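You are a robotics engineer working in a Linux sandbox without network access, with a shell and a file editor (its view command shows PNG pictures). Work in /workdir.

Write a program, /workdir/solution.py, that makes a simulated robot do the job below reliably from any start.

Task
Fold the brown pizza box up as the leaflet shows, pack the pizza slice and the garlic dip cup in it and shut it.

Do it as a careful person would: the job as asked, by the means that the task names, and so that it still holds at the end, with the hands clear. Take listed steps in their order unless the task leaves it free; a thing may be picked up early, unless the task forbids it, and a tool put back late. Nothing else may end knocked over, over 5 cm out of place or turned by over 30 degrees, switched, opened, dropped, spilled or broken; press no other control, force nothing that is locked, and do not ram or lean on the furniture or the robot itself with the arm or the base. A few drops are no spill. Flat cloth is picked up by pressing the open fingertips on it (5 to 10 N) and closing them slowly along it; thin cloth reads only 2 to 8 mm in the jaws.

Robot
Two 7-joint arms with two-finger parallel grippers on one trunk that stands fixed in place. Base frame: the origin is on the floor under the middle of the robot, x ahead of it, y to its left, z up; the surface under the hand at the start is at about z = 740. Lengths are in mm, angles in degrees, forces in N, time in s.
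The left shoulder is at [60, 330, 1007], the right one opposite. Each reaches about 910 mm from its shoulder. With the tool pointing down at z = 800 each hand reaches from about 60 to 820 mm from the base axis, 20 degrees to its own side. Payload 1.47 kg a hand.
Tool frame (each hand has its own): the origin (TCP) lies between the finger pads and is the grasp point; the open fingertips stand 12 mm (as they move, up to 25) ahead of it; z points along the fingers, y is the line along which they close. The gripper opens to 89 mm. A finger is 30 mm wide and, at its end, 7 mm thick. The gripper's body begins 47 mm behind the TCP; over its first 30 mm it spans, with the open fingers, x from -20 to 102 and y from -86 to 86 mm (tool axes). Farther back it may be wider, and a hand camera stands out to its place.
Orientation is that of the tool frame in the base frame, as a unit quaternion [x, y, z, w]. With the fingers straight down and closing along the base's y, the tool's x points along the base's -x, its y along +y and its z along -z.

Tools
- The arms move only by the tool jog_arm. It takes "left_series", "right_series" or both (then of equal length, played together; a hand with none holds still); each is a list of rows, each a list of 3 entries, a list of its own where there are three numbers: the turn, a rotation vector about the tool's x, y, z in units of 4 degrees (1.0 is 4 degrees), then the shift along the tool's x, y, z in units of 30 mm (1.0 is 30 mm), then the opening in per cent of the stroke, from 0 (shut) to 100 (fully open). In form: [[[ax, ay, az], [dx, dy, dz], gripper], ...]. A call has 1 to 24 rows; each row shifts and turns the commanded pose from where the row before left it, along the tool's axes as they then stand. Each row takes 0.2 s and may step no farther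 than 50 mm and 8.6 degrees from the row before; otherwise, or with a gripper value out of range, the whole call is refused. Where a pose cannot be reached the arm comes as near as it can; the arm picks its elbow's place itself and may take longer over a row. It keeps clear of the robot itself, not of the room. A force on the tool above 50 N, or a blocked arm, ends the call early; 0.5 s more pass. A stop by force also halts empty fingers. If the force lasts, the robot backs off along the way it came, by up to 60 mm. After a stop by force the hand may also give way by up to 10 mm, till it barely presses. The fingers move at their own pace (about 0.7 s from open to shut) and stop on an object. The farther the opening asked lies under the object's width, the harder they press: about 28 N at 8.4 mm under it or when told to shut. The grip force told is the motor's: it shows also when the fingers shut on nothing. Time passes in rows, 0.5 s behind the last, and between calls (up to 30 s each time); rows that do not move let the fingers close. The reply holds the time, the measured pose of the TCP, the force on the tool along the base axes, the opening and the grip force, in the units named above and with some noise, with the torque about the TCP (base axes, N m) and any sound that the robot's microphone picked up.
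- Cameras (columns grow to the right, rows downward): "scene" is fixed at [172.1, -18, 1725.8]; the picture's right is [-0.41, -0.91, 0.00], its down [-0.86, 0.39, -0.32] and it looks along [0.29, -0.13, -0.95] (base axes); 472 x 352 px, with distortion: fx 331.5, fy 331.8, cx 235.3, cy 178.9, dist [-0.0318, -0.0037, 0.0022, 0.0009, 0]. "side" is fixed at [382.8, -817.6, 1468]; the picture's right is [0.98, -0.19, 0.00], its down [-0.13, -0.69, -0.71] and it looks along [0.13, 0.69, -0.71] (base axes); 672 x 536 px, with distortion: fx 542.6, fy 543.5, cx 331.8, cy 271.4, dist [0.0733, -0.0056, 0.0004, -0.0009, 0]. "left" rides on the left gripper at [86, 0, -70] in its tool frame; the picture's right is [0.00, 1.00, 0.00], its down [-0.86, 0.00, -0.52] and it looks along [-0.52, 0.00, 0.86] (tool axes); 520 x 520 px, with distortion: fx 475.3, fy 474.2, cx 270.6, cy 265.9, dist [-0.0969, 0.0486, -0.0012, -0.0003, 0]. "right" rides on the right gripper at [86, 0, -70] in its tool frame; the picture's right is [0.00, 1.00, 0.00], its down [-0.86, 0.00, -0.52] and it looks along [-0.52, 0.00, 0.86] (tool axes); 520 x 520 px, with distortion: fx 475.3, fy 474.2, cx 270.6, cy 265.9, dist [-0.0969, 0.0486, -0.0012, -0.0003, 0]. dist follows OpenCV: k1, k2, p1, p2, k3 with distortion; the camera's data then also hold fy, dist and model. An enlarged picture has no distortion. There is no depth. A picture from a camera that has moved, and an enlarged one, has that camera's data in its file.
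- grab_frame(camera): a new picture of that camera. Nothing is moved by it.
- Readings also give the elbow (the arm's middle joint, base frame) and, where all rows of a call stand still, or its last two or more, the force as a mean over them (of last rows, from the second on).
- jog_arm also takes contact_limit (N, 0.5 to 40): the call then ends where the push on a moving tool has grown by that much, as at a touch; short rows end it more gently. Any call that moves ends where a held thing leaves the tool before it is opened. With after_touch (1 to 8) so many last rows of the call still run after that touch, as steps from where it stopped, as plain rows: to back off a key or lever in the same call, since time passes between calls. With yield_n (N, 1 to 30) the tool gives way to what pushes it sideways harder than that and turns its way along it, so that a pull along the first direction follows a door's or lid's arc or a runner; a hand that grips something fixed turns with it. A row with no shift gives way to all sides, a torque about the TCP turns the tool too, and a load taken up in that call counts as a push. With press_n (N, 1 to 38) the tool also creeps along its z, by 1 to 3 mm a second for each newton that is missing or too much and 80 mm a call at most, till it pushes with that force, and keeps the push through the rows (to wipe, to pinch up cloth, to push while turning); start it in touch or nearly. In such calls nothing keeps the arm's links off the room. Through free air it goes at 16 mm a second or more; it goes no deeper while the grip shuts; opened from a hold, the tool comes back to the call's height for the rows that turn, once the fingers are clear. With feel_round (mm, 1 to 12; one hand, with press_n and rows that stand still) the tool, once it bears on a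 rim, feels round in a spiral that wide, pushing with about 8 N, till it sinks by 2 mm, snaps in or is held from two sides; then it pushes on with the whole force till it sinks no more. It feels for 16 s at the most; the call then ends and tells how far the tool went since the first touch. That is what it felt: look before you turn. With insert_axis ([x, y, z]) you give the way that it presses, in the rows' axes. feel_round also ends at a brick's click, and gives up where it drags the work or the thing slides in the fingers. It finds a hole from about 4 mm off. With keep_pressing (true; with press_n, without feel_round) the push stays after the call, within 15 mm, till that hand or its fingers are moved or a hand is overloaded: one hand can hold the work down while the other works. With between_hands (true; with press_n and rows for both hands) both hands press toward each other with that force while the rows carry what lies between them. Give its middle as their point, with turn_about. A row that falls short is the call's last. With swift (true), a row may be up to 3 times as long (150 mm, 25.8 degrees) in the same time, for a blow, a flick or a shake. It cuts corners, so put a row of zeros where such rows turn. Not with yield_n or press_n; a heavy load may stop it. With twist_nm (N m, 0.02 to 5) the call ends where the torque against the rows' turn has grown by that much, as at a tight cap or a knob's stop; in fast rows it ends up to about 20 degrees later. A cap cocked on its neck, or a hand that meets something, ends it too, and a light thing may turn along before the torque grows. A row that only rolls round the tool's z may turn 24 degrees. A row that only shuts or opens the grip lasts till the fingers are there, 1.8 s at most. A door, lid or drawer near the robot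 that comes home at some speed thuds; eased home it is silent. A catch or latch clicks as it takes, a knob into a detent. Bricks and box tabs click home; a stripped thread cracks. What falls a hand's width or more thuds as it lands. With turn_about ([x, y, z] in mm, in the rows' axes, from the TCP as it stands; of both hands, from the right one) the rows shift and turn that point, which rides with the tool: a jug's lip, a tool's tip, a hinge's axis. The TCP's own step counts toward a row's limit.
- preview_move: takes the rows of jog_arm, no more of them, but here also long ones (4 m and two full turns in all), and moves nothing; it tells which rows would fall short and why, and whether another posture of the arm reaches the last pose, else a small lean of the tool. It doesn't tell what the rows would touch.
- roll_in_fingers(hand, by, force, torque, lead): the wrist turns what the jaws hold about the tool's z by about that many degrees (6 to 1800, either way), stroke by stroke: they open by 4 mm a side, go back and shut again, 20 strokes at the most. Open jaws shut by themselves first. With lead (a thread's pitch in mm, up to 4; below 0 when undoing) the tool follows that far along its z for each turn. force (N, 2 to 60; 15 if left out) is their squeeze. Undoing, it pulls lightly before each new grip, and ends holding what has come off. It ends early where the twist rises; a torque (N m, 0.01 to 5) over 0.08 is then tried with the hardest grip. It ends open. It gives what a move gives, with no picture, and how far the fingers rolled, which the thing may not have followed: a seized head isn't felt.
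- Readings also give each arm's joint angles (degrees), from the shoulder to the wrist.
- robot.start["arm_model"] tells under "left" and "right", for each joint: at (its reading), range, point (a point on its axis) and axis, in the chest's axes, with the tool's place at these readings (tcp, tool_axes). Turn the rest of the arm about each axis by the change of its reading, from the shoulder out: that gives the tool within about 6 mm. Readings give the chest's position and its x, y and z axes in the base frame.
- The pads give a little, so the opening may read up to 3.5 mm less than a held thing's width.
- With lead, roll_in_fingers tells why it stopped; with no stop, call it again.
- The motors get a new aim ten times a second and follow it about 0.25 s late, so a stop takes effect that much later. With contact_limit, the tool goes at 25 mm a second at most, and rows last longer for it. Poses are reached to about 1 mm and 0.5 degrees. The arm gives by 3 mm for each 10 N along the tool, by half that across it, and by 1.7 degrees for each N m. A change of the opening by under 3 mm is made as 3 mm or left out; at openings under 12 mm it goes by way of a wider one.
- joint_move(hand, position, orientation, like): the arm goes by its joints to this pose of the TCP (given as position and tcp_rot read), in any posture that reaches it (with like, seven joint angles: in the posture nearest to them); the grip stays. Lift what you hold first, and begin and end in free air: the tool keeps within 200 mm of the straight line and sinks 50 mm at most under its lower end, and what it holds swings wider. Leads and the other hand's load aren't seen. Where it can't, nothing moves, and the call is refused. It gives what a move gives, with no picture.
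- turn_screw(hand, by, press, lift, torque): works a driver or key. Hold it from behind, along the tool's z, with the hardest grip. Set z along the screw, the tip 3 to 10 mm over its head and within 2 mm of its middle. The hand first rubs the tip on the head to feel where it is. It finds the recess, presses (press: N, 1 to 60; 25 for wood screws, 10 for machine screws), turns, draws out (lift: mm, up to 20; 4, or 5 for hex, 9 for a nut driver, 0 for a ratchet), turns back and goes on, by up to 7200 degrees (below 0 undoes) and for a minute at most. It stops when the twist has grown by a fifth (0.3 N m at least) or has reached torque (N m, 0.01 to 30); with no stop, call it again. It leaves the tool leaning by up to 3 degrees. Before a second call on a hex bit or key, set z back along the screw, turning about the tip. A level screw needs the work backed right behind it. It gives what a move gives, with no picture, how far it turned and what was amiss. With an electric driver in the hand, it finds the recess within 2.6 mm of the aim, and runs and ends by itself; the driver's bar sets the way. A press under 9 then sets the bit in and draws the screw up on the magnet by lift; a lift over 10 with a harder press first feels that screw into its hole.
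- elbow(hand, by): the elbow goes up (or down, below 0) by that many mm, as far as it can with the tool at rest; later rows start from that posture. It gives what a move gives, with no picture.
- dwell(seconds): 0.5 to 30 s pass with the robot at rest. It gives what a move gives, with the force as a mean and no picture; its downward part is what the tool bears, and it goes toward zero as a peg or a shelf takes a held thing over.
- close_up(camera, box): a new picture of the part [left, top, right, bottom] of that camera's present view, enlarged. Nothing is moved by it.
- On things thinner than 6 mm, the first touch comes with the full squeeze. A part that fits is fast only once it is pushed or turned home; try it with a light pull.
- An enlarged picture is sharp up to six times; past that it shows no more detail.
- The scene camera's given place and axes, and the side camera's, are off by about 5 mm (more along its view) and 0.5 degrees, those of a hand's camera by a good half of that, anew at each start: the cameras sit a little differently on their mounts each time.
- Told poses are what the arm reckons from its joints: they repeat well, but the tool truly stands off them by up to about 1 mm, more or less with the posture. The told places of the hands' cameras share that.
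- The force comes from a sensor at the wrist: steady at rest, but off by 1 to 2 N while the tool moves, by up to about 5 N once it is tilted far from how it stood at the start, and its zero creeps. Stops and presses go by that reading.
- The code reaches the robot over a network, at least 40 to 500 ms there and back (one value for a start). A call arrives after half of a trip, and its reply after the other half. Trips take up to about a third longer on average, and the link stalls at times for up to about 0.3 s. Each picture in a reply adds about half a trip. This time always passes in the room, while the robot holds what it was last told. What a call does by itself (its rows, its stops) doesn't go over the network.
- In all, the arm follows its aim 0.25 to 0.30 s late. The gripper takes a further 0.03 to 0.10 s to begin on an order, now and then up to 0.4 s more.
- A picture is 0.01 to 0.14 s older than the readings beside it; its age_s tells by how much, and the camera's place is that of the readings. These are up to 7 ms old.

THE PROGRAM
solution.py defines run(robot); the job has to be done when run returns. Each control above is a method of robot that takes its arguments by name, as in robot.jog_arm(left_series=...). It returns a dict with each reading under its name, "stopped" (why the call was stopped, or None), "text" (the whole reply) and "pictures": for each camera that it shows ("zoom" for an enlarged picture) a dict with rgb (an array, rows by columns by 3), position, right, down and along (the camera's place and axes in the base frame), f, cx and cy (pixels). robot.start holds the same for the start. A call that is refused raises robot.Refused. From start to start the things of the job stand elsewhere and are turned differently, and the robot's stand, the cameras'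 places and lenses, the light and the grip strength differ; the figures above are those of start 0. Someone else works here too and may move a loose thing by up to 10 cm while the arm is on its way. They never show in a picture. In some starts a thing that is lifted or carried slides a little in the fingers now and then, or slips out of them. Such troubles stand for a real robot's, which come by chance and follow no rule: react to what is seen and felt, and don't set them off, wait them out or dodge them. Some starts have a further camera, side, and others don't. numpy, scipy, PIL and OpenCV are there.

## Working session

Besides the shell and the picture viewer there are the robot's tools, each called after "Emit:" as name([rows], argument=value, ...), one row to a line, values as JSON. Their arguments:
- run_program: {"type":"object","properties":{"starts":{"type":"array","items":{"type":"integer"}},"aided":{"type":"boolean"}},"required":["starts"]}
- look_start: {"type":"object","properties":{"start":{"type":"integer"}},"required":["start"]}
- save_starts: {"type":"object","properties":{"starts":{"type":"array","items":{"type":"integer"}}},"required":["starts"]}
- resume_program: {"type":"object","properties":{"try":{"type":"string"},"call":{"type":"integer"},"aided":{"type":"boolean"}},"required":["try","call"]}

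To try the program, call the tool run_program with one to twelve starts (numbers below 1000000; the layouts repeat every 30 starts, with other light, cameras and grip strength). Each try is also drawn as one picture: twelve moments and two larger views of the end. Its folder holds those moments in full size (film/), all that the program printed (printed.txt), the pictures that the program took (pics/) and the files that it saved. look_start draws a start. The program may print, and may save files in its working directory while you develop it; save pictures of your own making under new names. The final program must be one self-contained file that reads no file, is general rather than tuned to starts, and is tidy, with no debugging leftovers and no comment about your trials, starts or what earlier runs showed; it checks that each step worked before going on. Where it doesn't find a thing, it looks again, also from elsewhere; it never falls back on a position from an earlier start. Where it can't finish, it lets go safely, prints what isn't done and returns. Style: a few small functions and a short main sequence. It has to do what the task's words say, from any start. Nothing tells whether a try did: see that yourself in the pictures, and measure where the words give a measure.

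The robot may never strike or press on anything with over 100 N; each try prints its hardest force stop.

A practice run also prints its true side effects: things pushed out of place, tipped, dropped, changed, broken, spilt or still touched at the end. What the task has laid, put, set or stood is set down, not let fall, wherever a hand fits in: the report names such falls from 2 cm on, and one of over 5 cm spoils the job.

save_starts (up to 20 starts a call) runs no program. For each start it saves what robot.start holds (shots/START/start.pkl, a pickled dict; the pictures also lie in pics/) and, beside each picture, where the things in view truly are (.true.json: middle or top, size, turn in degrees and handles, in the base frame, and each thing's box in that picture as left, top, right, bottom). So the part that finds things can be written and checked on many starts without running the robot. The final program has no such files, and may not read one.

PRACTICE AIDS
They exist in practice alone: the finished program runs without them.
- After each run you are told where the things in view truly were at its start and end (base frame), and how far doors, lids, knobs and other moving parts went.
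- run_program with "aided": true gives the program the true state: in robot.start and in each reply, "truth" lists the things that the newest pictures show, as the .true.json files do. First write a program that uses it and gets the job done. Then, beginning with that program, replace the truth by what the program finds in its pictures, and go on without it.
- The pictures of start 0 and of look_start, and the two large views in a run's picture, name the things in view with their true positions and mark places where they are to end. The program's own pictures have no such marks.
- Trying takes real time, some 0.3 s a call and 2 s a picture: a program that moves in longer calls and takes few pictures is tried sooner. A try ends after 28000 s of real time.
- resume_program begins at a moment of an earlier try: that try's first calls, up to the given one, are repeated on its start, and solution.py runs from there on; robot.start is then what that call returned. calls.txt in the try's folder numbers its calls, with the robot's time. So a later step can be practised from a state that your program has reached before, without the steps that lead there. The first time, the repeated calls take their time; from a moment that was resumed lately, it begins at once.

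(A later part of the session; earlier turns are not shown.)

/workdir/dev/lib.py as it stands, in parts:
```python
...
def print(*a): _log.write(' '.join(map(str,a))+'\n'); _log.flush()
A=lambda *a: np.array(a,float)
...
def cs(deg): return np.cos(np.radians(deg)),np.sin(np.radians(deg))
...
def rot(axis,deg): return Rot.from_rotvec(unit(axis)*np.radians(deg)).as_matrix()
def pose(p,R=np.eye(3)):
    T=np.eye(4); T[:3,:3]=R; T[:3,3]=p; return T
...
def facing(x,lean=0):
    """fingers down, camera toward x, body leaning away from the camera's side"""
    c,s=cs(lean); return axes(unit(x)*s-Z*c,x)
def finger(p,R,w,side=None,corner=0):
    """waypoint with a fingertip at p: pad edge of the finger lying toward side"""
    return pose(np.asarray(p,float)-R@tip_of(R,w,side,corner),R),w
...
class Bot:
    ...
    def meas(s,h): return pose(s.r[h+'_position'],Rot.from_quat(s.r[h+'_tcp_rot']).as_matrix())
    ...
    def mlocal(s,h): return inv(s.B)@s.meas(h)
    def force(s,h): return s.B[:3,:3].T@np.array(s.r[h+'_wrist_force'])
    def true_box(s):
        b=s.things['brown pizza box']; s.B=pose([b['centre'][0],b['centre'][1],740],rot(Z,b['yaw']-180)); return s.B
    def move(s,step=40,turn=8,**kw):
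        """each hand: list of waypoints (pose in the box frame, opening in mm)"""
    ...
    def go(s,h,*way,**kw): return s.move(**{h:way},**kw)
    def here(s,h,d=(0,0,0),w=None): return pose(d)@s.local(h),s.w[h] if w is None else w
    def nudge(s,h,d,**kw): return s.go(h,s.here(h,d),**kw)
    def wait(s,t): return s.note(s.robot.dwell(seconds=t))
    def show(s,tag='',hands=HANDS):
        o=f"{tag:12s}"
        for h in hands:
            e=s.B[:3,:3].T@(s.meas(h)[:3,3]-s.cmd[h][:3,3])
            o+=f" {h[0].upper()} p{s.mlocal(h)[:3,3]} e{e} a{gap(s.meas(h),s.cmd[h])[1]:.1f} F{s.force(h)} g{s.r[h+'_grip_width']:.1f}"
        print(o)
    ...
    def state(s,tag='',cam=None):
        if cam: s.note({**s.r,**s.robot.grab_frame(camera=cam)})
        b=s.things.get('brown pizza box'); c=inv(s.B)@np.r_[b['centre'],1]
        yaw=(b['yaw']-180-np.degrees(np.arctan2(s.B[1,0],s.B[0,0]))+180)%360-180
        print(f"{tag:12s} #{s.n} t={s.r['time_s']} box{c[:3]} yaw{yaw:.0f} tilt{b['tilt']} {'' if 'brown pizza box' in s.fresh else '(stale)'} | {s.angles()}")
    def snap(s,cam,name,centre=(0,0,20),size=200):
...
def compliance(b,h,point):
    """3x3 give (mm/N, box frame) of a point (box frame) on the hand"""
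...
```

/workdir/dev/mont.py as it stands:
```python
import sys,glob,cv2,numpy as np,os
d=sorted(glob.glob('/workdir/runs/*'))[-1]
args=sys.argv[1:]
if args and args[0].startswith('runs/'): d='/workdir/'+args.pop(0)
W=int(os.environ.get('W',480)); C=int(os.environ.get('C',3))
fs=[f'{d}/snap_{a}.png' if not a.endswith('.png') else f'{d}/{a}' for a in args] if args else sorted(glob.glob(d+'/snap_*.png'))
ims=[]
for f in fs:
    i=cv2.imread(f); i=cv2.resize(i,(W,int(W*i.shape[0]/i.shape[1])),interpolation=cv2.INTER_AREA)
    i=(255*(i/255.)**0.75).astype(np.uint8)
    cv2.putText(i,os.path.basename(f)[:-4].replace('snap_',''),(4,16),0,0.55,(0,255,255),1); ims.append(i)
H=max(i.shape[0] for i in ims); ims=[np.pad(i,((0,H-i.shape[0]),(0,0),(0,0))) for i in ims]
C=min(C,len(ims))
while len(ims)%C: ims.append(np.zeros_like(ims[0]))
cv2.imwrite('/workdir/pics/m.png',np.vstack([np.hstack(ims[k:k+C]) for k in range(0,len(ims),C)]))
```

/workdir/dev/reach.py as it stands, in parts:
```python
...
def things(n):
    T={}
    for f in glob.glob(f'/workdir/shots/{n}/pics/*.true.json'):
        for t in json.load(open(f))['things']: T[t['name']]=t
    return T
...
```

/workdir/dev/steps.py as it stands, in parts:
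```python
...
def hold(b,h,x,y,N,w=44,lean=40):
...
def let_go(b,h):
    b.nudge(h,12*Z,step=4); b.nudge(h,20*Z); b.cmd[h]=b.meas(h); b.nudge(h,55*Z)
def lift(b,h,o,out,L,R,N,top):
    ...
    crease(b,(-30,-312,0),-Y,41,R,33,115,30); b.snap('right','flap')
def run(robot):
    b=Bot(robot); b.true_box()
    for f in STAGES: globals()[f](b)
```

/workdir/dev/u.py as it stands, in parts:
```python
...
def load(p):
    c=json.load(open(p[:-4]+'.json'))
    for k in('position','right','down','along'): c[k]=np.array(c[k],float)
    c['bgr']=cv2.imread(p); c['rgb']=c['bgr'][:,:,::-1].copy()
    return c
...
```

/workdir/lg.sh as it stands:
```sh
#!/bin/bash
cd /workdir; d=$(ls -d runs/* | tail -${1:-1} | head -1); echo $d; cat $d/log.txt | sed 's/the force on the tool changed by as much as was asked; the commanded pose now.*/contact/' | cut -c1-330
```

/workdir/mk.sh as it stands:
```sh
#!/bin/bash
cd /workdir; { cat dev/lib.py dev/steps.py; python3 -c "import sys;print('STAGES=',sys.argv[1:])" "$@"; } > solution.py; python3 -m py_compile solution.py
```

```bash
cd /workdir; ./lg.sh | sed 's/Rs=9[01] Ls=9[01] //; s/[RL]fe=90 //g; s/fw=90 //; s/wt=81 iw=98 //'; W=400 C=3 python3 dev/mont.py
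```

```text
runs/032_start1
             #6 t=236.4 box[0. 0. 1.] yaw0 tilt0  | Rbe=-32 Lbe=-35
hold[ 0.1 -0.2 -0.2] L p[ 0.1 44.9 30.1] e[ 5.3 -4.  14.4] a0.7 F[ 1.3 -1.9 22.3] g44.4
keep         L p[-0.  44.9 30.2] e[0. 0. 0.] a0.0 F[ 0.2 -1.2 24.8] g44.4
ear          R p[-78.8 -82.5  51.8] e[-0.4 -0.1 -0.6] a0.2 F[ 0.6 -0.8 -0.3] g18.7
             #14 t=255.8 box[-0.  0.  1.] yaw0 tilt0  | wt=84 iw=95 Rbe=154 Lbe=-35
ear          #15 t=258.6 box[-0.  0.  1.] yaw0 tilt0  | wt=84 iw=95 Rbe=88 Lbe=-35
ear          R p[ 78.4 -83.2  52. ] e[-0.1 -0.8 -0.4] a0.1 F[ 1.6 -1.5 -0.3] g19.2
             #18 t=270.2 box[-0.  0.  2.] yaw0 tilt0  | wt=84 iw=95 Rbe=88 Lbe=151
ear          #19 t=273.1 box[-0.  0.  1.] yaw0 tilt0  | wt=84 iw=95 Rbe=88 Lbe=87
bears        #20 t=273.1 box[-0.  0.  1.] yaw0 tilt0  | wt=84 iw=95 Rbe=88 Lbe=87
             #26 t=280.4 box[-4.2  3.8  2. ] yaw0 tilt0  | fw=89 wt=84 iw=95 Rbe=88 Lbe=87
hold[ 0.3  0.  -0.1] L p[  -1.3 -172.    29.7] e[ 5.8 -7.3 29.3] a2.3 F[ 0.9 -0.6 31.8] g37.7
keep         L p[  -1.4 -172.    29.6] e[0. 0. 0.] a0.0 F[ 0.8 -0.6 31.9] g37.7
 lift z0=0.0 F0=[ 0.1 -0.2 -0.1] F=[-13.1  -1.2   3. ]
  z=4.7 F=[-9.8  0.3 -2.2] fw=89 wt=84 iw=95 Rbe=88 Lbe=87 Rw=7
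  z=10.4 F=[-10.8   0.6  -3.2] fw=89 wt=84 iw=95 Rbe=88 Lbe=87 Rw=16
  z=14.8 F=[-12.3  -0.8  -1.6] fw=89 wt=84 iw=95 Rbe=88 Lbe=87 Rw=23
  z=20.3 F=[-11.6  -0.3   0.1] fw=89 wt=84 iw=95 Rbe=88 Lbe=87 Rw=31
released     #43 t=309.2 box[-0.1  1.   2. ] yaw1 tilt0  | fw=89 wt=84 iw=95 Rbe=88 Lbe=87 Rw=11
holder       L p[  -2.5 -172.7   29.5] e[ 1.9  0.3 -0.1] a0.3 F[ 2.6 -1.8 31. ] g37.9
bent         R p[  -6.8 -236.9   32.5] e[-1.1  0.3  0.5] a0.5 F[-1.7  0.1  3. ] g88.8
             #46 t=321.6 box[0. 0. 2.] yaw0 tilt0  | fw=89 wt=84 iw=95 Rbe=88 Lbe=87 Rw=161
creased      #47 t=324.6 box[0. 0. 2.] yaw0 tilt0  | fw=89 wt=84 iw=95 Rbe=88 Lbe=87 Rw=94
 lift z0=-0.1 F0=[ 0.2 -0.1 -0.3] F=[11.  -0.7  2.8]
  z=5.1 F=[10.  -1.3 -2. ] wt=84 iw=95 Rbe=88 Lbe=87 Rw=94 Lw=8
  z=9.8 F=[10.9 -1.2 -3.3] wt=84 iw=95 Rbe=88 Lbe=87 Rw=94 Lw=15
  z=14.8 F=[11.7 -0.5 -1.7] wt=84 iw=95 Rbe=88 Lbe=87 Rw=94 Lw=22
  z=19.6 F=[12.6  0.1  0.6] fw=89 wt=84 iw=95 Rbe=88 Lbe=87 Rw=94 Lw=30
  z=24.1 F=[12.2 -0.3  2.4] fw=89 wt=84 iw=95 Rbe=88 Lbe=87 Rw=94 Lw=38
released     #58 t=340.9 box[ 0. -1.  2.] yaw-1 tilt0  | wt=84 iw=95 Rbe=88 Lbe=87 Rw=94 Lw=16
holder       L p[  -3.2 -171.8   29.3] e[-1.8  0.2 -0.3] a1.0 F[-2.   1.3 33. ] g38.4
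bent         R p[   5.9 -238.2   33.5] e[ 0.1 -1.   1.5] a0.2 F[1.8 0.3 2.8] g88.8
             #61 t=353.3 box[ 0. -0.  2.] yaw0 tilt0  | fw=89 wt=84 iw=95 Rbe=88 Lbe=87 Rw=94 Lw=161
creased      #62 t=357.2 box[ 0. -0.  2.] yaw0 tilt0  | wt=84 iw=95 Rbe=88 Lbe=87 Rw=94 Lw=94
wings        #63 t=357.2 box[ 0. -0.  2.] yaw0 tilt0  | wt=84 iw=95 Rbe=88 Lbe=87 Rw=94 Lw=94
 lift z0=-0.1 F0=[-0.1  0.4  0. ] F=[ -0.7 -13.3   2.9]
  z=6.2 F=[  1.4 -11.5  -0.6] fw=89 wt=84 iw=95 Rbe=88 Lbe=87 Rw=94 Lw=94 lid flap=9
  z=11.9 F=[ -0.7 -12.8   0.1] fw=89 wt=84 iw=95 Rbe=88 Lbe=87 Rw=94 Lw=94 lid flap=18
  z=17.6 F=[ -0.1 -12.    1.6] fw=89 wt=84 iw=95 Rbe=88 Lbe=87 Rw=94 Lw=94 lid flap=27
  z=22.8 F=[ -0.6 -11.8   3.6] fw=89 wt=84 iw=95 Rbe=88 Lbe=87 Rw=94 Lw=94 lid flap=35
released     #74 t=376.1 box[0.9 1.1 2. ] yaw0 tilt0  | fw=89 wt=84 iw=95 Rbe=88 Lbe=87 Rw=94 Lw=94 lid flap=14
holder       L p[  -4.  -172.5   29.3] e[-1.6  0.5 -0.3] a0.7 F[-2.2  1.5 33.3] g37.9
bent         R p[ -24.3 -283.9   60.5] e[ 0.1 -0.6 -0.1] a0.3 F[ 0.  -2.8 -0.6] g30.7
             #76 t=385.9 box[-0.  0.  2.] yaw0 tilt0  | fw=89 wt=84 iw=95 Rbe=88 Lbe=87 Rw=94 Lw=94 lid flap=117
creased      #77 t=388.3 box[-0.  0.  2.] yaw0 tilt0  | fw=89 wt=84 iw=95 Rbe=88 Lbe=87 Rw=94 Lw=94 lid flap=67
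flap         #78 t=388.3 box[-0.  0.  2.] yaw0 tilt0  | fw=89 wt=84 iw=95 Rbe=88 Lbe=87 Rw=94 Lw=94 lid flap=67
```

View /workdir/runs/032_start1/film.png

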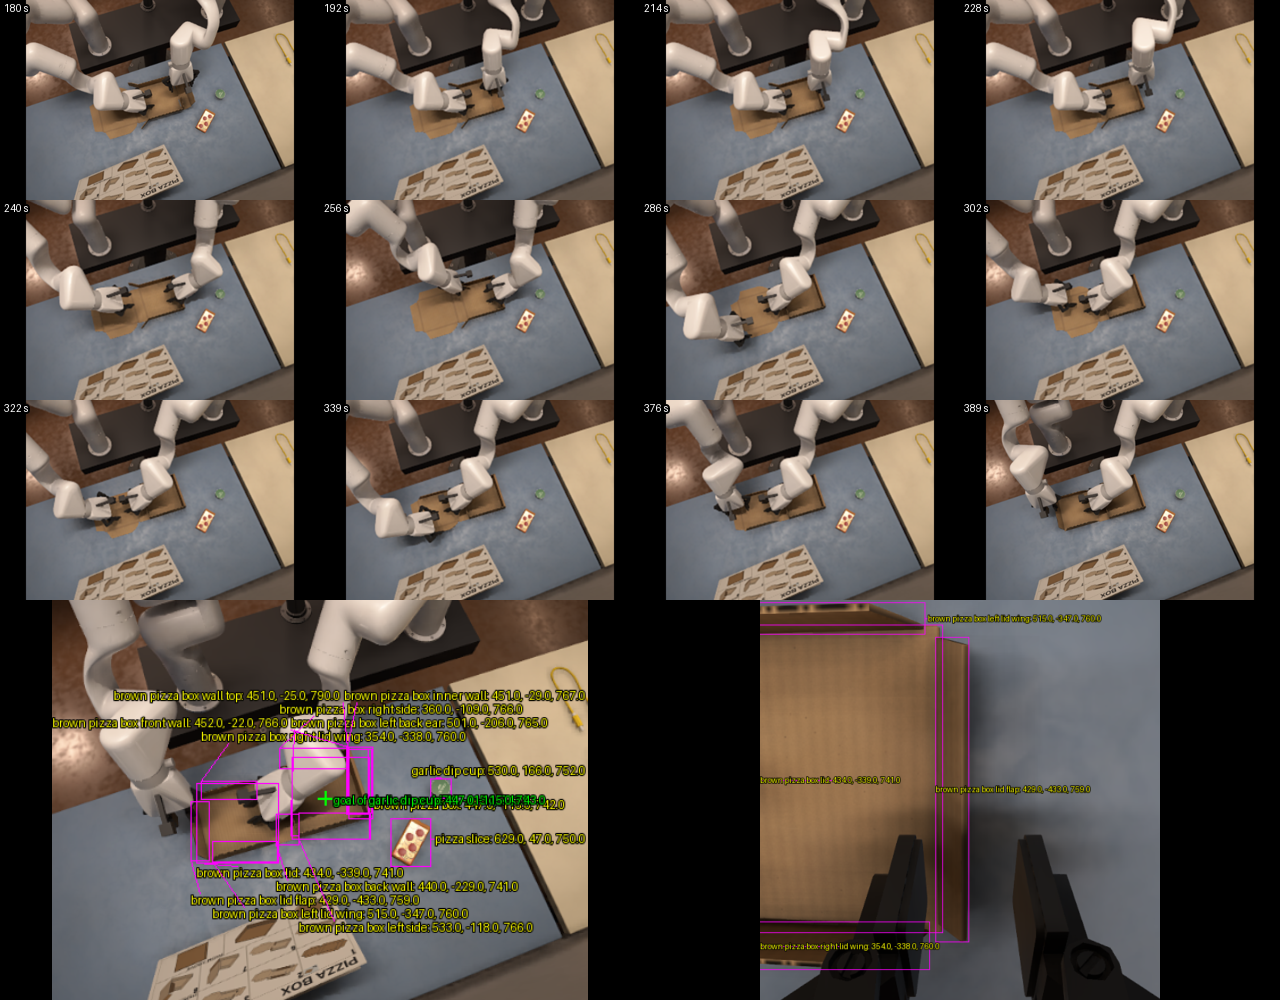

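```bash
cd /workdir; tail -1 runs/032_start1/calls.txt; python3 - <<'E'
s=open('dev/steps.py').read()
s=s.replace('''    b.nudge(h,12*Z,step=4); b.nudge(h,20*Z); b.cmd[h]=b.meas(h); b.nudge(h,55*Z)''','''    tip=(b.mlocal(h)@A(-15,0,22,1))[:3]; d=compliance(b,h,tip)@b.force(h); b.show(f'letgo{d}',[h])
    b.nudge(h,d+2*Z,step=3); b.show('letgo',[h]); b.nudge(h,20*Z); b.cmd[h]=b.meas(h); b.nudge(h,55*Z)''')
e=s.index('def run(robot)')
s=s[:e]+'''def along(a): return A(0,-cs(a)[0],cs(a)[1])
def on_lid(wall,lid,s,flap=0,r=0):
    a=wall+lid
    return A(0,-91.5,1.3)+48.5*along(wall)+s*along(a)+r*along(a+flap)+1.3*along(a+flap-90)
def grip_front(b):
    R=facing(X,20); p=lambda z,w: finger([-14,88.5,z],R,w,None,-1)
    b.go('left',p(120,40),p(15,40)); b.go('left',*[b.here('left',w=0)]*5); b.show('front',['left'])
def back_wall(b):
    b.true_box(); let_go(b,'left'); b.go('left',(pose([0,60,170],facing(-Y,30)),40)); b.state('',cam='left'); b.true_box()
    grip_front(b); b.state('gripped'); b.true_box()
    h='right'; R=facing(X,20); at=lambda a,f=95: finger(on_lid(a,0,172,f,28)-14*X,R,34,-Y,-1)
    b.go(h,finger([-14,-340,80],R,34,-Y,-1),finger([-14,-340,30],R,34,-Y,-1)); b.go(h,at(0),step=6); b.show('0',[h]); b.state()
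    for a0 in(0,30,60):
        b.go(h,*[at(a) for a in range(a0+5,a0+31,5)],step=12); b.show(f'{a0+30}'); b.state()
    b.go(h,at(95)); b.wait(4); b.show('up'); b.snap('side','up',(0,-60,100),250)
    b.go(h,*[at(a) for a in range(85,44,-5)],step=20); b.nudge(h,A(0,-50,30)); b.snap('side','rest',(0,-60,100),250)
def shut(b):
    h='right'; b.true_box()
    def at(wall,lid,s,tilt,off=0): return finger(on_lid(wall,lid,s)-14*X+off*along(wall+lid-90),rot(X,tilt)@facing(X,20),0,None,-1)
    b.go(h,at(45,0,200,60,50),at(42,0,160,60,25))
    b.go(h,*[at(a,0,160,60,5) for a in range(45,91,5)],step=20); b.show('90'); b.state()
    b.go(h,at(90,0,45,60,5),step=15); b.show('low'); b.state()
    for l in(15,30,45):
        b.go(h,*[at(90,a,45,60-a/2,5) for a in(l-10,l-5,l)],step=4); b.show(f'lid{l}'); b.state()
    b.go('left',*[b.here('left',w=40)]*4); b.nudge('left',45*Z); b.nudge('left',90*Y); b.state('free')
    for l in(55,65,70):
        b.go(h,at(90,l,45,60-l/2,4),step=3); b.show(f'lid{l}',[h]); b.state()
    b.snap('side','70',(0,0,40),170)
    R=rot(X,-35)@facing(X,20); tuck=lambda l,f,r=25,off=0: finger(on_lid(90,l,172,f,r)-14*X+off*along(90+l+f-90),R,0,None,-1)
    b.go('left',tuck(70,60,25,30),tuck(70,60,25,8))
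    for f in(75,90,105):
        b.go('left',tuck(70,f,22,5),step=4); b.show(f'tuck{f}'); b.state()
    for l in(74,78):
        b.move(left=[tuck(l,103,20,5)],right=[at(90,l,45,60-l/2,4)],step=4); b.show(f'in{l}'); b.state()
    b.nudge('left',A(0,25,10)); b.snap('side','in',(0,0,40),170)
    R=facing(X,20); top=lambda l,off=0: finger(on_lid(90,l,160)-14*X+off*Z,R,0,None,-1)
    b.go('left',b.here('left',A(0,10,50)),top(76,10))
    for l in(82,86,89,91,92):
        b.go('left',top(l),step=4); b.show(f'top{l}'); b.state()
    b.wait(4); b.nudge(h,A(0,-30,60)); b.state('R off'); b.nudge('left',60*Z,step=8); b.state('L off'); b.wait(10); b.state(); b.wait(20); b.snap('side','end',(0,0,40),170)
'''+s[e:]
open('dev/steps.py','w').write(s)
E
./mk.sh sides front_ears front_wall roll back_ears wings flap back_wall shut; python3 dev/mock.py 1; grep  "#" /tmp/mock/log.txt | cut -c1-18 | grep -v "^  " | tail -12 | tr '\n' ' '; ./mk.sh back_wall shut; python3 -c "
import pickle;print(pickle.load(open('shots/1/start.pkl','rb'))['pictures'].keys())"
```

```text
195 388.5 s grab_frame
start 1 calls 244 time 415 close {185: 14, 186: 4, 187: 4, 188: 2, 189: 3} short []
released     #189  creased      #192  flap         #193  gripped      #200  up           #208  rest         #211  free         #220  70           #224  in           #232  R off        #240  L off        #241  end          #244  dict_keys(['scene', 'right', 'left', 'side'])
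```

Emit:
resume_program(try="032_start1", call=195, aided=true)

```text
start 1: the program ran to its end; ended at 513 s after 52 calls; force stops 0; side effects: none; picture: runs/033_start1/film.png
truly, at the start (base frame, mm): brown pizza box middle [450.0, -114.0, 741.0], turned 177.0 degrees; pizza slice middle [629.0, 47.0, 750.0], turned 40.0 degrees; brown pizza box inside top [449.0, -116.0, 743.0], turned 177.0 degrees; garlic dip cup middle [530.0, 166.0, 752.0], turned -55.0 degrees; brown pizza box back wall middle [443.0, -229.0, 741.0], turned to -0.0 degrees (shut 90.0, open 0.0); brown pizza box inner wall middle [459.0, 56.0, 741.0], turned to 0.0 degrees (shut 90.0, open 0.0); brown pizza box right side middle [339.0, -108.0, 741.0], turned to 0.0 degrees (shut 90.0, open 0.0); brown pizza box right back ear middle [333.0, -223.0, 741.0], turned to 0.0 degrees (shut 90.0, open 0.0); brown pizza box wall top middle [457.0, 29.0, 741.0], turned to -0.0 degrees (shut 90.0, open 0.0); brown pizza box left side middle [560.0, -120.0, 741.0], turned to 0.0 degrees (shut 90.0, open 0.0); brown pizza box left back ear middle [554.0, -235.0, 741.0], turned to 0.0 degrees (shut 90.0, open 0.0); brown pizza box front wall middle [456.0, 2.0, 741.0], turned to -0.0 degrees (shut 90.0, open 0.0); brown pizza box right front ear middle [345.0, 9.0, 741.0], turned to -0.0 degrees (shut 90.0, open 0.0); brown pizza box lid middle [437.0, -340.0, 741.0], turned to 0.0 degrees (shut 90.0, open 0.0); brown pizza box right lid wing middle [337.0, -338.0, 741.0], turned to 0.0 degrees (shut 90.0, open 0.0); brown pizza box left front ear middle [566.0, -2.0, 741.0], turned to -0.0 degrees (shut 90.0, open 0.0)
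truly, at the end (base frame, mm): brown pizza box middle [447.0, -113.0, 741.0], turned 177.0 degrees; pizza slice middle [629.0, 47.0, 750.0], turned 40.0 degrees; brown pizza box inside top [447.0, -115.0, 743.0], turned 177.0 degrees; garlic dip cup middle [530.0, 166.0, 752.0], turned -55.0 degrees; brown pizza box wall top middle [452.0, -25.0, 790.0], turned to 84.6 degrees (shut 90.0, open 0.0); brown pizza box inner wall middle [451.0, -29.0, 767.0], turned to 94.5 degrees (shut 90.0, open 0.0); brown pizza box front wall middle [452.0, -22.0, 766.0], turned to 89.4 degrees (shut 90.0, open 0.0); brown pizza box right front ear middle [395.0, -22.0, 765.0], turned to 89.6 degrees (shut 90.0, open 0.0); brown pizza box left front ear middle [508.0, -28.0, 765.0], turned to 89.6 degrees (shut 90.0, open 0.0); brown pizza box right back ear middle [383.0, -199.0, 765.0], turned to 88.1 degrees (shut 90.0, open 0.0); brown pizza box left back ear middle [501.0, -206.0, 765.0], turned to 86.5 degrees (shut 90.0, open 0.0); brown pizza box right side middle [361.0, -109.0, 766.0], turned to 90.4 degrees (shut 90.0, open 0.0); brown pizza box back wall middle [441.0, -229.0, 742.0], turned to 0.6 degrees (shut 90.0, open 0.0); brown pizza box left side middle [533.0, -118.0, 766.0], turned to 91.0 degrees (shut 90.0, open 0.0); brown pizza box lid middle [435.0, -339.0, 746.0], turned to 2.3 degrees (shut 90.0, open 0.0); brown pizza box right lid wing middle [354.0, -337.0, 765.0], turned to 93.6 degrees (shut 90.0, open 0.0)
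truly, parts that move: brown pizza box back wall turns from 90 (shut) to 0 (open) degrees: -0 at the start, -1 to 15.8 on the way, 0.6 at the end; brown pizza box inner wall turns from 90 (shut) to 0 (open) degrees: 0 at the start, 0 to 97.8 on the way, 94.5 at the end; brown pizza box right side turns from 90 (shut) to 0 (open) degrees: 0 at the start, 0 to 90.5 on the way, 90.4 at the end; brown pizza box right back ear turns from 90 (shut) to 0 (open) degrees: 0 at the start, -32 to 154.1 on the way, 88.1 at the end; brown pizza box wall top turns from 90 (shut) to 0 (open) degrees: -0 at the start, -0 to 84.8 on the way, 84.6 at the end; brown pizza box left side turns from 90 (shut) to 0 (open) degrees: 0 at the start, 0 to 91.1 on the way, 91 at the end; brown pizza box left back ear turns from 90 (shut) to 0 (open) degrees: 0 at the start, -35.2 to 151.2 on the way, 86.5 at the end; brown pizza box front wall turns from 90 (shut) to 0 (open) degrees: -0 at the start, -0 to 90.3 on the way, 89.4 at the end
```

```bash
cd /workdir; cat > lg.sh <<'E'
#!/bin/bash
cd /workdir; d=$(ls -d runs/* | tail -${1:-1} | head -1); echo $d; cat $d/log.txt | sed -E 's/the force on the tool changed by as much as was asked; the commanded pose now.*/contact/; s/[RL]s=(89|9[01]) //g; s/[RL]fe=(89|9[01]) //g; s/ fw=(89|90) wt=8[0-9] iw=9[0-9]//; s/  +/ /g; s/lid flap/fl/' | cut -c1-330
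E
./lg.sh; W=500 C=3 python3 dev/mont.py
```

```text
runs/033_start1
letgo[ 6. -7. 28.2] L p[ -3.8 -172.8 29.4] e[0. 0. 0.] a0.0 F[-2.5 2.4 33.8] g37.9
letgo L p[ -2.4 -174. 30.7] e[ -4.6 5.8 -28.9] a2.4 F[-0.2 -1.2 2.3] g38.4
 #5 t=397.2 box[-0. 0. 1.] yaw0 tilt0 | Rbe=88 Lbe=87 Rw=94 Lw=94 fl=67
front L p[-8.8 88.2 42.7] e[-0.7 -0.3 0. ] a0.2 F[0.2 0. 0.2] g9.6
gripped #7 t=403.7 box[ 0.1 -1. 2. ] yaw0 tilt0 | Rbe=88 Lbe=87 Rw=94 Lw=94 fl=67
0 R p[ -7.5 -294.5 56.6] e[ 0.8 -0.6 -0.8] a0.2 F[ 0.3 -1.5 0.9] g34.3
 #9 t=407.0 box[-0.1 1. 2. ] yaw0 tilt0 | Rbe=88 Lbe=87 Rw=94 Lw=94 fl=93
30 L p[-8.8 89.7 42.6] e[-0.6 0.2 -0.1] a0.2 F[0.4 1.6 0.2] g9.6 R p[ -6.5 -250.8 162.8] e[ 1.8 -0.3 -0.5] a0.2 F[-0.2 -1.3 -0.2] g34.3
 #10 t=410.2 box[-0.1 1. 2. ] yaw0 tilt1 | Rbe=88 Lbe=87 bw=16 lid=15 Rw=94 Lw=94 fl=90
60 L p[-8.9 89.3 42.7] e[-0.7 -0.2 0. ] a0.2 F[ 0.2 -0.3 0.4] g9.6 R p[ -5.8 -159.8 233.1] e[ 2.4 0.1 -0.2] a0.2 F[ 0.1 0.5 -0.2] g34.1
 #11 t=413.4 box[0. 0. 2.] yaw0 tilt0 | Rbe=88 Lbe=86 bw=1 lid=2 Rw=94 Lw=94 fl=67
90 L p[-8.9 89.2 42.7] e[-0.7 -0.3 0. ] a0.2 F[ 0.4 -0.4 0.5] g9.6 R p[ -6. -46.1 248.4] e[ 2.3 0.4 -0.3] a0.3 F[-0. 0.2 -0.2] g34.1
 #12 t=416.8 box[0. 0. 2.] yaw0 tilt0 | Rbe=88 Lbe=86 bw=1 lid=2 Rw=94 Lw=94 fl=67
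up L p[-8.9 89.2 42.7] e[-0.7 -0.3 0. ] a0.2 F[0.2 0. 0.6] g9.6 R p[ -5.7 -27.4 246.2] e[2.6 0. 0.8] a0.3 F[-0. 0.3 -0.3] g34.1
up #16 t=423.4 box[0. 0. 2.] yaw0 tilt0 | Rbe=88 Lbe=86 bw=1 Rw=94 Lw=94
rest #19 t=428.5 box[0. 0. 2.] yaw0 tilt0 | Rbe=88 Lbe=86 bw=1 Rw=94 fl=67
90 L p[-8.9 89.2 42.7] e[-0.7 -0.3 0. ] a0.2 F[ 0.2 -0.6 0.3] g9.6 R p[ -7. -121.6 223.6] e[ 1.2 0.4 -0.2] a0.4 F[-0. 0.3 -0.2] g0.0
 #21 t=434.7 box[0. 0. 2.] yaw0 tilt0 | Rbe=88 Lbe=86 bw=1 lid=2 Rw=94
low L p[-8.9 89.2 42.8] e[-0.7 -0.3 0.1] a0.2 F[0.3 0.2 0.4] g9.6 R p[ -6.1 -121.4 109. ] e[2.2 0.6 0.2] a0.3 F[ 0.1 0.4 -0.2] g0.0
 #22 t=437.2 box[0. 0. 2.] yaw0 tilt0 | Rbe=88 Lbe=86 bw=1 lid=2 Rw=94
lid15 L p[-8.9 89.2 42.7] e[-0.7 -0.3 0. ] a0.2 F[ 0.3 -0.5 0.3] g9.6 R p[ -6.9 -107.8 112.3] e[1.3 0.3 0.4] a0.3 F[-0. 0.1 -0.4] g0.0
 #23 t=439.2 box[0. 0. 2.] yaw0 tilt0 | Rbe=88 Lbe=86 bw=1 lid=2 Rw=94
lid30 L p[-8.9 89.2 42.7] e[-0.7 -0.3 0. ] a0.2 F[ 0.3 -0.5 0.4] g9.6 R p[ -6.8 -93.3 112.4] e[1.4 0.9 0.7] a0.3 F[ 0.1 0.3 -0.3] g0.0
 #24 t=441.2 box[0. 0. 2.] yaw0 tilt0 | Rbe=88 Lbe=86 bw=1 lid=2 Rw=94
lid45 L p[-8.9 89.2 42.7] e[-0.7 -0.3 0. ] a0.2 F[ 0.5 -0.4 0.5] g9.6 R p[ -7. -80. 108.6] e[1.2 1.2 0.3] a0.3 F[-0. 0.4 -0.1] g0.0
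 #25 t=443.2 box[0. 0. 2.] yaw0 tilt0 | Rbe=88 Lbe=86 bw=1 lid=2 Rw=94
free #28 t=447.9 box[-0.1 1. 1. ] yaw0 tilt0 | Rbe=88 Lbe=86 bw=1 lid=2 Rw=94
lid55 R p[ -6.8 -71.6 103.9] e[1.5 1.2 0.4] a0.4 F[-0. 0.1 -0.2] g0.0
 #29 t=449.5 box[-0.1 1. 1. ] yaw0 tilt0 | Rbe=88 Lbe=86 bw=1 lid=2 Rw=94
lid65 R p[ -6.6 -64.9 99.3] e[1.6 0.9 0.9] a0.5 F[-0.1 0.3 -0.3] g0.0
 #30 t=450.9 box[-0.1 1. 1. ] yaw0 tilt0 | Rbe=88 Lbe=86 bw=1 lid=2 Rw=94
lid70 R p[ -6.4 -61.2 96.5] e[1.8 1.6 1. ] a0.4 F[-0.2 0.7 -0.1] g0.0
 #31 t=452.1 box[-0.1 1. 1. ] yaw0 tilt0 | Rbe=88 Lbe=86 bw=1 lid=2 Rw=94
70 #32 t=452.1 box[-0.1 1. 1. ] yaw0 tilt0 | Rbe=88 Lbe=86 bw=1 lid=2 Rw=94
tuck75 L p[ -8.8 103.5 117.3] e[-0.6 -0.5 0.2] a0.4 F[0.1 0. 0.6] g0.0 R p[ -6.5 -62.1 95.6] e[1.8 0.7 0.1] a0.4 F[-0.1 0.3 -0.2] g0.0
 #34 t=456.1 box[-0.1 1. 1. ] yaw0 tilt0 | Rbe=88 Lbe=86 bw=1 lid=2 Rw=94
tuck90 L p[ -8.7 98.8 112.7] e[-0.5 -0.8 -0.3] a0.3 F[ 0. -0.1 0. ] g0.0 R p[ -6.5 -62.1 95.5] e[ 1.8 0.7 -0. ] a0.4 F[-0.2 0.3 -0.2] g0.0
 #35 t=457.4 box[-0.1 1. 1. ] yaw0 tilt0 | Rbe=88 Lbe=86 bw=1 lid=2 Rw=94
tuck105 L p[ -8.9 93.2 110.1] e[-0.7 -1.2 -0.1] a0.3 F[0.2 0.1 0.1] g0.0 R p[ -6.5 -62.1 95.6] e[1.8 0.7 0.1] a0.4 F[-0.2 0.4 -0.2] g0.0
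 #36 t=458.6 box[-0.1 1. 1. ] yaw0 tilt0 | Rbe=88 Lbe=86 bw=1 lid=2 Rw=94
in74 L p[ -8.6 96.8 100.5] e[-0.4 -0.4 0. ] a0.3 F[ 0.1 -0.1 0.2] g0.0 R p[ -6.5 -59.7 93.6] e[1.7 0.9 0.6] a0.4 F[-0.1 0.5 0. ] g0.0
 #37 t=460.0 box[-0.1 1. 1. ] yaw0 tilt0 | Rbe=88 Lbe=86 bw=1 lid=2 Rw=94
in78 L p[-8.8 97.9 88.1] e[-0.6 -0.9 -0.3] a0.3 F[ 0. -0.3 0.1] g0.0 R p[ -6.6 -57.8 90.7] e[1.6 0.8 0.3] a0.3 F[-0.2 0.3 0. ] g0.0
 #38 t=461.6 box[-0.1 1. 1. ] yaw0 tilt0 | Rbe=88 Lbe=86 bw=1 lid=2 Rw=94
in #40 t=462.6 box[-0.1 1. 1. ] yaw0 tilt0 | Rbe=88 Lbe=86 bw=1 lid=2 Rw=94
top82 L p[ -8.8 66.5 100.9] e[-0.6 -0.2 -0.4] a0.1 F[ 0.1 -0.2 0.2] g0.0 R p[ -6.6 -57.9 90.8] e[1.6 0.7 0.4] a0.3 F[-0. 0.5 0. ] g0.0
 #42 t=467.5 box[-0.1 1. 1. ] yaw0 tilt0 | Rbe=88 Lbe=86 bw=1 lid=2 Rw=94
top86 L p[-9.3 67.5 90. ] e[-1.1 -0.5 -0.2] a0.2 F[ 0.1 -0.3 0.1] g0.0 R p[ -6.6 -57.8 90.8] e[1.6 0.8 0.4] a0.3 F[-0. 0.6 -0.1] g0.0
 #43 t=469.0 box[-0.1 1. 1. ] yaw0 tilt0 | Rbe=88 Lbe=86 bw=1 lid=2 Rw=94
top89 L p[-9.2 67.7 81.9] e[-0.9 -0.7 0. ] a0.2 F[ 0.3 -0.3 0.4] g0.0 R p[ -6.6 -57.9 90.8] e[1.6 0.7 0.4] a0.3 F[-0. 0.5 -0.2] g0.0
 #44 t=470.4 box[-0.1 1. 1. ] yaw0 tilt0 | Rbe=88 Lbe=86 bw=1 lid=2 Rw=94
top91 L p[-8.9 67.3 76.9] e[-0.7 -1.2 0.6] a0.1 F[ 0.3 -0.2 0.1] g0.0 R p[ -6.6 -57.9 90.8] e[1.6 0.7 0.4] a0.3 F[-0.1 0.5 -0.1] g0.0
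 #45 t=471.6 box[-0.1 1. 1. ] yaw0 tilt0 | Rbe=88 Lbe=86 bw=1 lid=2 Rw=94
top92 L p[-9.1 67.4 73.6] e[-0.9 -1. 0.1] a0.1 F[ 0.1 -0.1 0.3] g0.0 R p[ -6.6 -57.8 90.8] e[1.6 0.8 0.4] a0.3 F[-0.1 0.5 -0.1] g0.0
 #46 t=472.7 box[-0.1 1. 1. ] yaw0 tilt0 | Rbe=88 Lbe=86 bw=1 lid=2 Rw=94
R off #48 t=478.7 box[-0.1 1. 1. ] yaw0 tilt0 | Rbe=88 Lbe=86 bw=1 lid=2 Rw=94
L off #49 t=481.1 box[-0.1 1. 1. ] yaw0 tilt0 | Rbe=88 Lbe=86 bw=1 lid=2 Rw=94
 #50 t=491.9 box[-0.1 1. 1. ] yaw0 tilt0 | Rbe=88 Lbe=86 bw=1 lid=2 Rw=94
end #52 t=512.6 box[-0.1 1. 1. ] yaw0 tilt0 | Rbe=88 Lbe=86 bw=1 lid=2 Rw=94
```

View /workdir/pics/m.png

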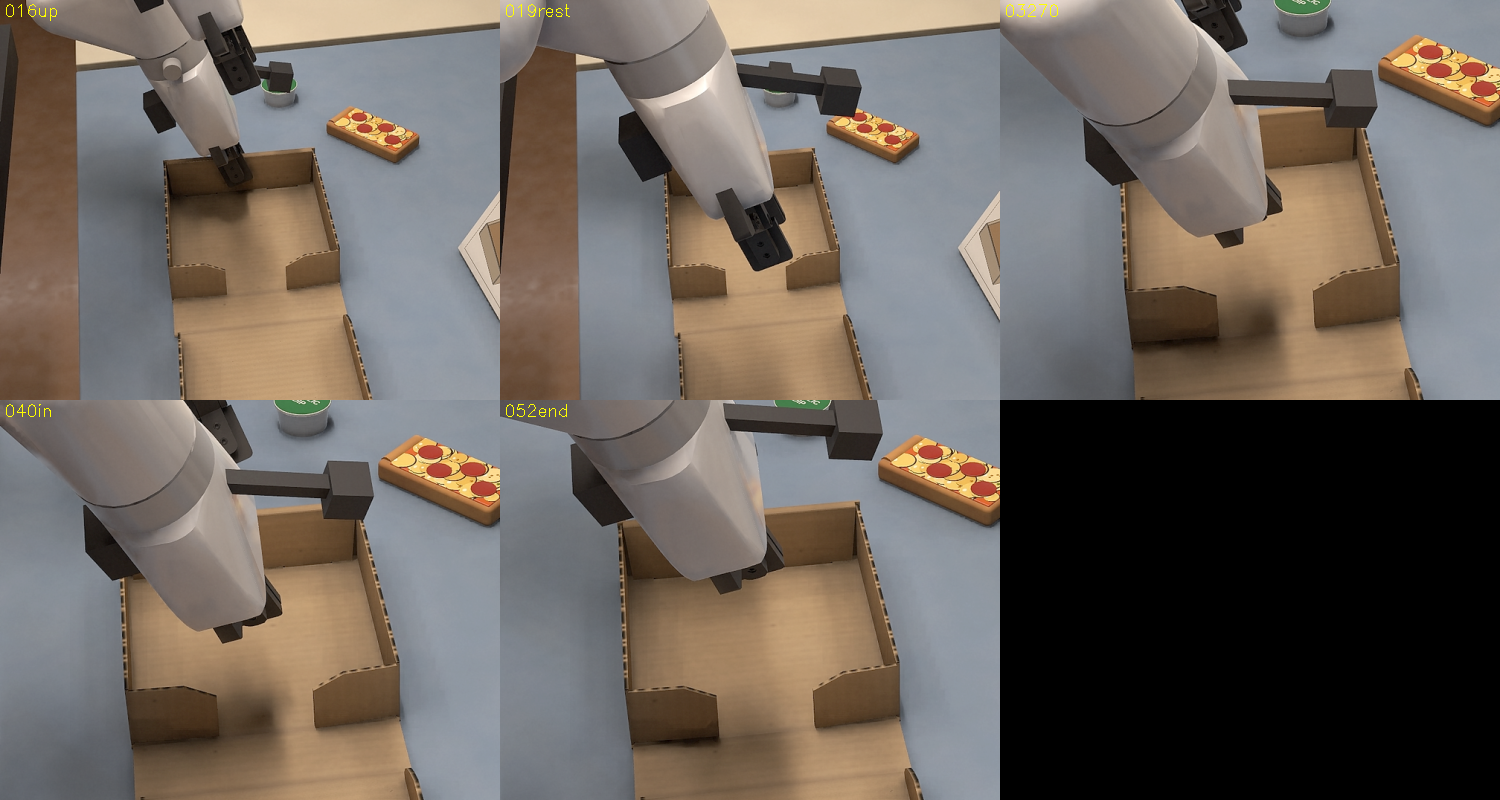

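```bash
cd /workdir; python3 - <<'E'
s=open('dev/steps.py').read()
a=s.index("    h='right'; R=facing(X,20); at=lambda a,f=95"); e=s.index('def shut(b)')
s=s[:a]+'''    h='right'
    def at(a,w=0,up=0):
        f=np.interp(a,[0,50],[75,50]); p=on_lid(a,0,172,f,15+up)-1.3*along(a+f-90)
        return finger(p+0*X,rot(X,90-a-f)@facing(X,5),w,None,-1)
    b.go(h,at(0,40,60),at(0,40)); b.go(h,*[at(0)]*4); b.show('0',[h]); b.state()
    for a0 in(0,30,60):
        b.go(h,*[at(a) for a in range(a0+5,a0+31,5)],step=14); b.show(f'{a0+30}'); b.state()
    b.wait(4); b.show('up'); b.state()
    b.go(h,*[at(a) for a in range(85,49,-5)],step=20); b.go(h,*[at(50,60)]*4,at(50,60,50)); b.nudge(h,A(0,-90,20)); b.snap('side','rest',(0,-60,100),250)
'''+s[e:]
s=s.replace("def back_wall(b):\n    b.true_box(); let_go","def to_front(b):\n    b.true_box(); let_go").replace("b.state('gripped'); b.true_box()\n","b.state('gripped')\ndef back_wall(b):\n    b.true_box()\n")
s=s.replace("def shut(b):\n    h='right'; b.true_box()\n","def shut(b):\n    h='right'; b.true_box()\n    if b.things['back wall']['now']<30 and b.r['time_s']>420: return\n")
open('dev/steps.py','w').write(s)
E
./mk.sh sides front_ears front_wall roll back_ears wings flap to_front back_wall shut; python3 dev/mock.py 1; grep  "#" /tmp/mock/log.txt | cut -c1-18 | grep -v "^  " | tail -12 | tr '\n' ' '; ./mk.sh to_front back_wall shut
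```

```text
start 1 calls 243 time 418 close {185: 14, 186: 4, 187: 4, 188: 2, 189: 3, 205: -10, 207: -10} short []
wings        #179  released     #189  creased      #192  flap         #193  gripped      #200  rest         #210  free         #219  70           #223  in           #231  R off        #239  L off        #240  end          #243  
```

```bash
cd /workdir; python3 - <<'E'
s=open('dev/steps.py').read()
s=s.replace("""b.go('left',(pose([0,60,170],facing(-Y,30)),40)); b.state('',cam='left'); b.true_box()
    grip_front(b); b.state('gripped')""","""b.go('left',(pose([0,70,130],facing(-Y,42)),40)); b.state('',cam='left'); b.true_box()
    hold(b,'left',0,30,15,lean=45)""")
s=s.replace("420: return\n","420: return\n    let_go(b,'left'); b.nudge('left',A(0,60,30)); b.true_box(); grip_front(b); b.state('gripped'); b.true_box()\n")
open('dev/steps.py','w').write(s)
E
./mk.sh sides front_ears front_wall roll back_ears wings flap to_front back_wall shut; sed -i 's/>420: return/>4200: return/' solution.py; python3 dev/mock.py 1; grep  "#" /tmp/mock/log.txt | cut -c1-18 | grep -v "^  " | tail -12 | tr '\n' ' '; ./mk.sh to_front back_wall shut
```

```text
start 1 calls 254 time 431 close {185: 14, 186: 4, 187: 4, 188: 2, 189: 3} short []
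wings        #179  released     #189  creased      #192  flap         #193  rest         #215  gripped      #221  free         #230  70           #234  in           #242  R off        #250  L off        #251  end          #254  
```

Emit:
resume_program(try="032_start1", call=195, aided=true)

```text
start 1: the program ran to its end; ended at 531 s after 59 calls; force stops 0; side effects: lunch box flap is still touched; picture: runs/034_start1/film.png
truly, at the start (base frame, mm): brown pizza box middle [450.0, -114.0, 741.0], turned 177.0 degrees; pizza slice middle [629.0, 47.0, 750.0], turned 40.0 degrees; brown pizza box inside top [449.0, -116.0, 743.0], turned 177.0 degrees; garlic dip cup middle [530.0, 166.0, 752.0], turned -55.0 degrees; brown pizza box back wall middle [443.0, -229.0, 741.0], turned to -0.0 degrees (shut 90.0, open 0.0); brown pizza box inner wall middle [459.0, 56.0, 741.0], turned to 0.0 degrees (shut 90.0, open 0.0); brown pizza box right side middle [339.0, -108.0, 741.0], turned to 0.0 degrees (shut 90.0, open 0.0); brown pizza box right back ear middle [333.0, -223.0, 741.0], turned to 0.0 degrees (shut 90.0, open 0.0); brown pizza box wall top middle [457.0, 29.0, 741.0], turned to -0.0 degrees (shut 90.0, open 0.0); brown pizza box left side middle [560.0, -120.0, 741.0], turned to 0.0 degrees (shut 90.0, open 0.0); brown pizza box left back ear middle [554.0, -235.0, 741.0], turned to 0.0 degrees (shut 90.0, open 0.0); brown pizza box front wall middle [456.0, 2.0, 741.0], turned to -0.0 degrees (shut 90.0, open 0.0); brown pizza box right front ear middle [345.0, 9.0, 741.0], turned to -0.0 degrees (shut 90.0, open 0.0); brown pizza box lid middle [437.0, -340.0, 741.0], turned to 0.0 degrees (shut 90.0, open 0.0);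 brown pizza box right lid wing middle [337.0, -338.0, 741.0], turned to 0.0 degrees (shut 90.0, open 0.0); brown pizza box left front ear middle [566.0, -2.0, 741.0], turned to -0.0 degrees (shut 90.0, open 0.0)
truly, at the end (base frame, mm): brown pizza box middle [467.0, 30.0, 741.0], turned 170.0 degrees; pizza slice middle [629.0, 47.0, 750.0], turned 40.0 degrees; brown pizza box inside top [467.0, 28.0, 743.0], turned 170.0 degrees; garlic dip cup middle [530.0, 166.0, 752.0], turned -55.0 degrees; brown pizza box lid flap middle [435.0, -155.0, 948.0], turned to 67.1 degrees (shut 90.0, open 0.0); brown pizza box lid middle [439.0, -129.0, 856.0], turned to 14.0 degrees (shut 90.0, open 0.0); brown pizza box right lid wing middle [362.0, -100.0, 867.0], turned to 93.5 degrees (shut 90.0, open 0.0); brown pizza box left lid wing middle [522.0, -128.0, 867.0], turned to 93.5 degrees (shut 90.0, open 0.0); brown pizza box back wall middle [449.0, -76.0, 760.0], turned to 49.5 degrees (shut 90.0, open 0.0); brown pizza box right back ear middle [393.0, -48.0, 765.0], turned to 88.0 degrees (shut 90.0, open 0.0); brown pizza box left back ear middle [510.0, -69.0, 765.0], turned to 87.8 degrees (shut 90.0, open 0.0); brown pizza box right side middle [382.0, 45.0, 766.0], turned to 90.3 degrees (shut 90.0, open 0.0); brown pizza box left side middle [552.0, 15.0, 766.0], turned to 90.9 degrees (shut 90.0, open 0.0); brown pizza box wall top middle [483.0, 117.0, 790.0], turned to 84.6 degrees (shut 90.0, open 0.0); brown pizza box inner wall middle [482.0, 113.0, 766.0], turned to 94.5 degrees (shut 90.0, open 0.0); brown pizza box front wall middle [483.0, 120.0, 766.0], turned to 89.4 degrees (shut 90.0, open 0.0)
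truly, parts that move: brown pizza box back wall turns from 90 (shut) to 0 (open) degrees: -0 at the start, -0.2 to 90.6 on the way, 49.5 at the end; brown pizza box inner wall turns from 90 (shut) to 0 (open) degrees: 0 at the start, 0 to 95.7 on the way, 94.5 at the end; brown pizza box right side turns from 90 (shut) to 0 (open) degrees: 0 at the start, 0 to 90.4 on the way, 90.3 at the end; brown pizza box right back ear turns from 90 (shut) to 0 (open) degrees: 0 at the start, 0 to 90.9 on the way, 88 at the end; brown pizza box wall top turns from 90 (shut) to 0 (open) degrees: -0 at the start, -0 to 84.9 on the way, 84.6 at the end; brown pizza box left side turns from 90 (shut) to 0 (open) degrees: 0 at the start, 0 to 91 on the way, 90.9 at the end; brown pizza box left back ear turns from 90 (shut) to 0 (open) degrees: 0 at the start, 0 to 90.7 on the way, 87.8 at the end; brown pizza box front wall turns from 90 (shut) to 0 (open) degrees: -0 at the start, -0 to 89.9 on the way, 89.4 at the end
```

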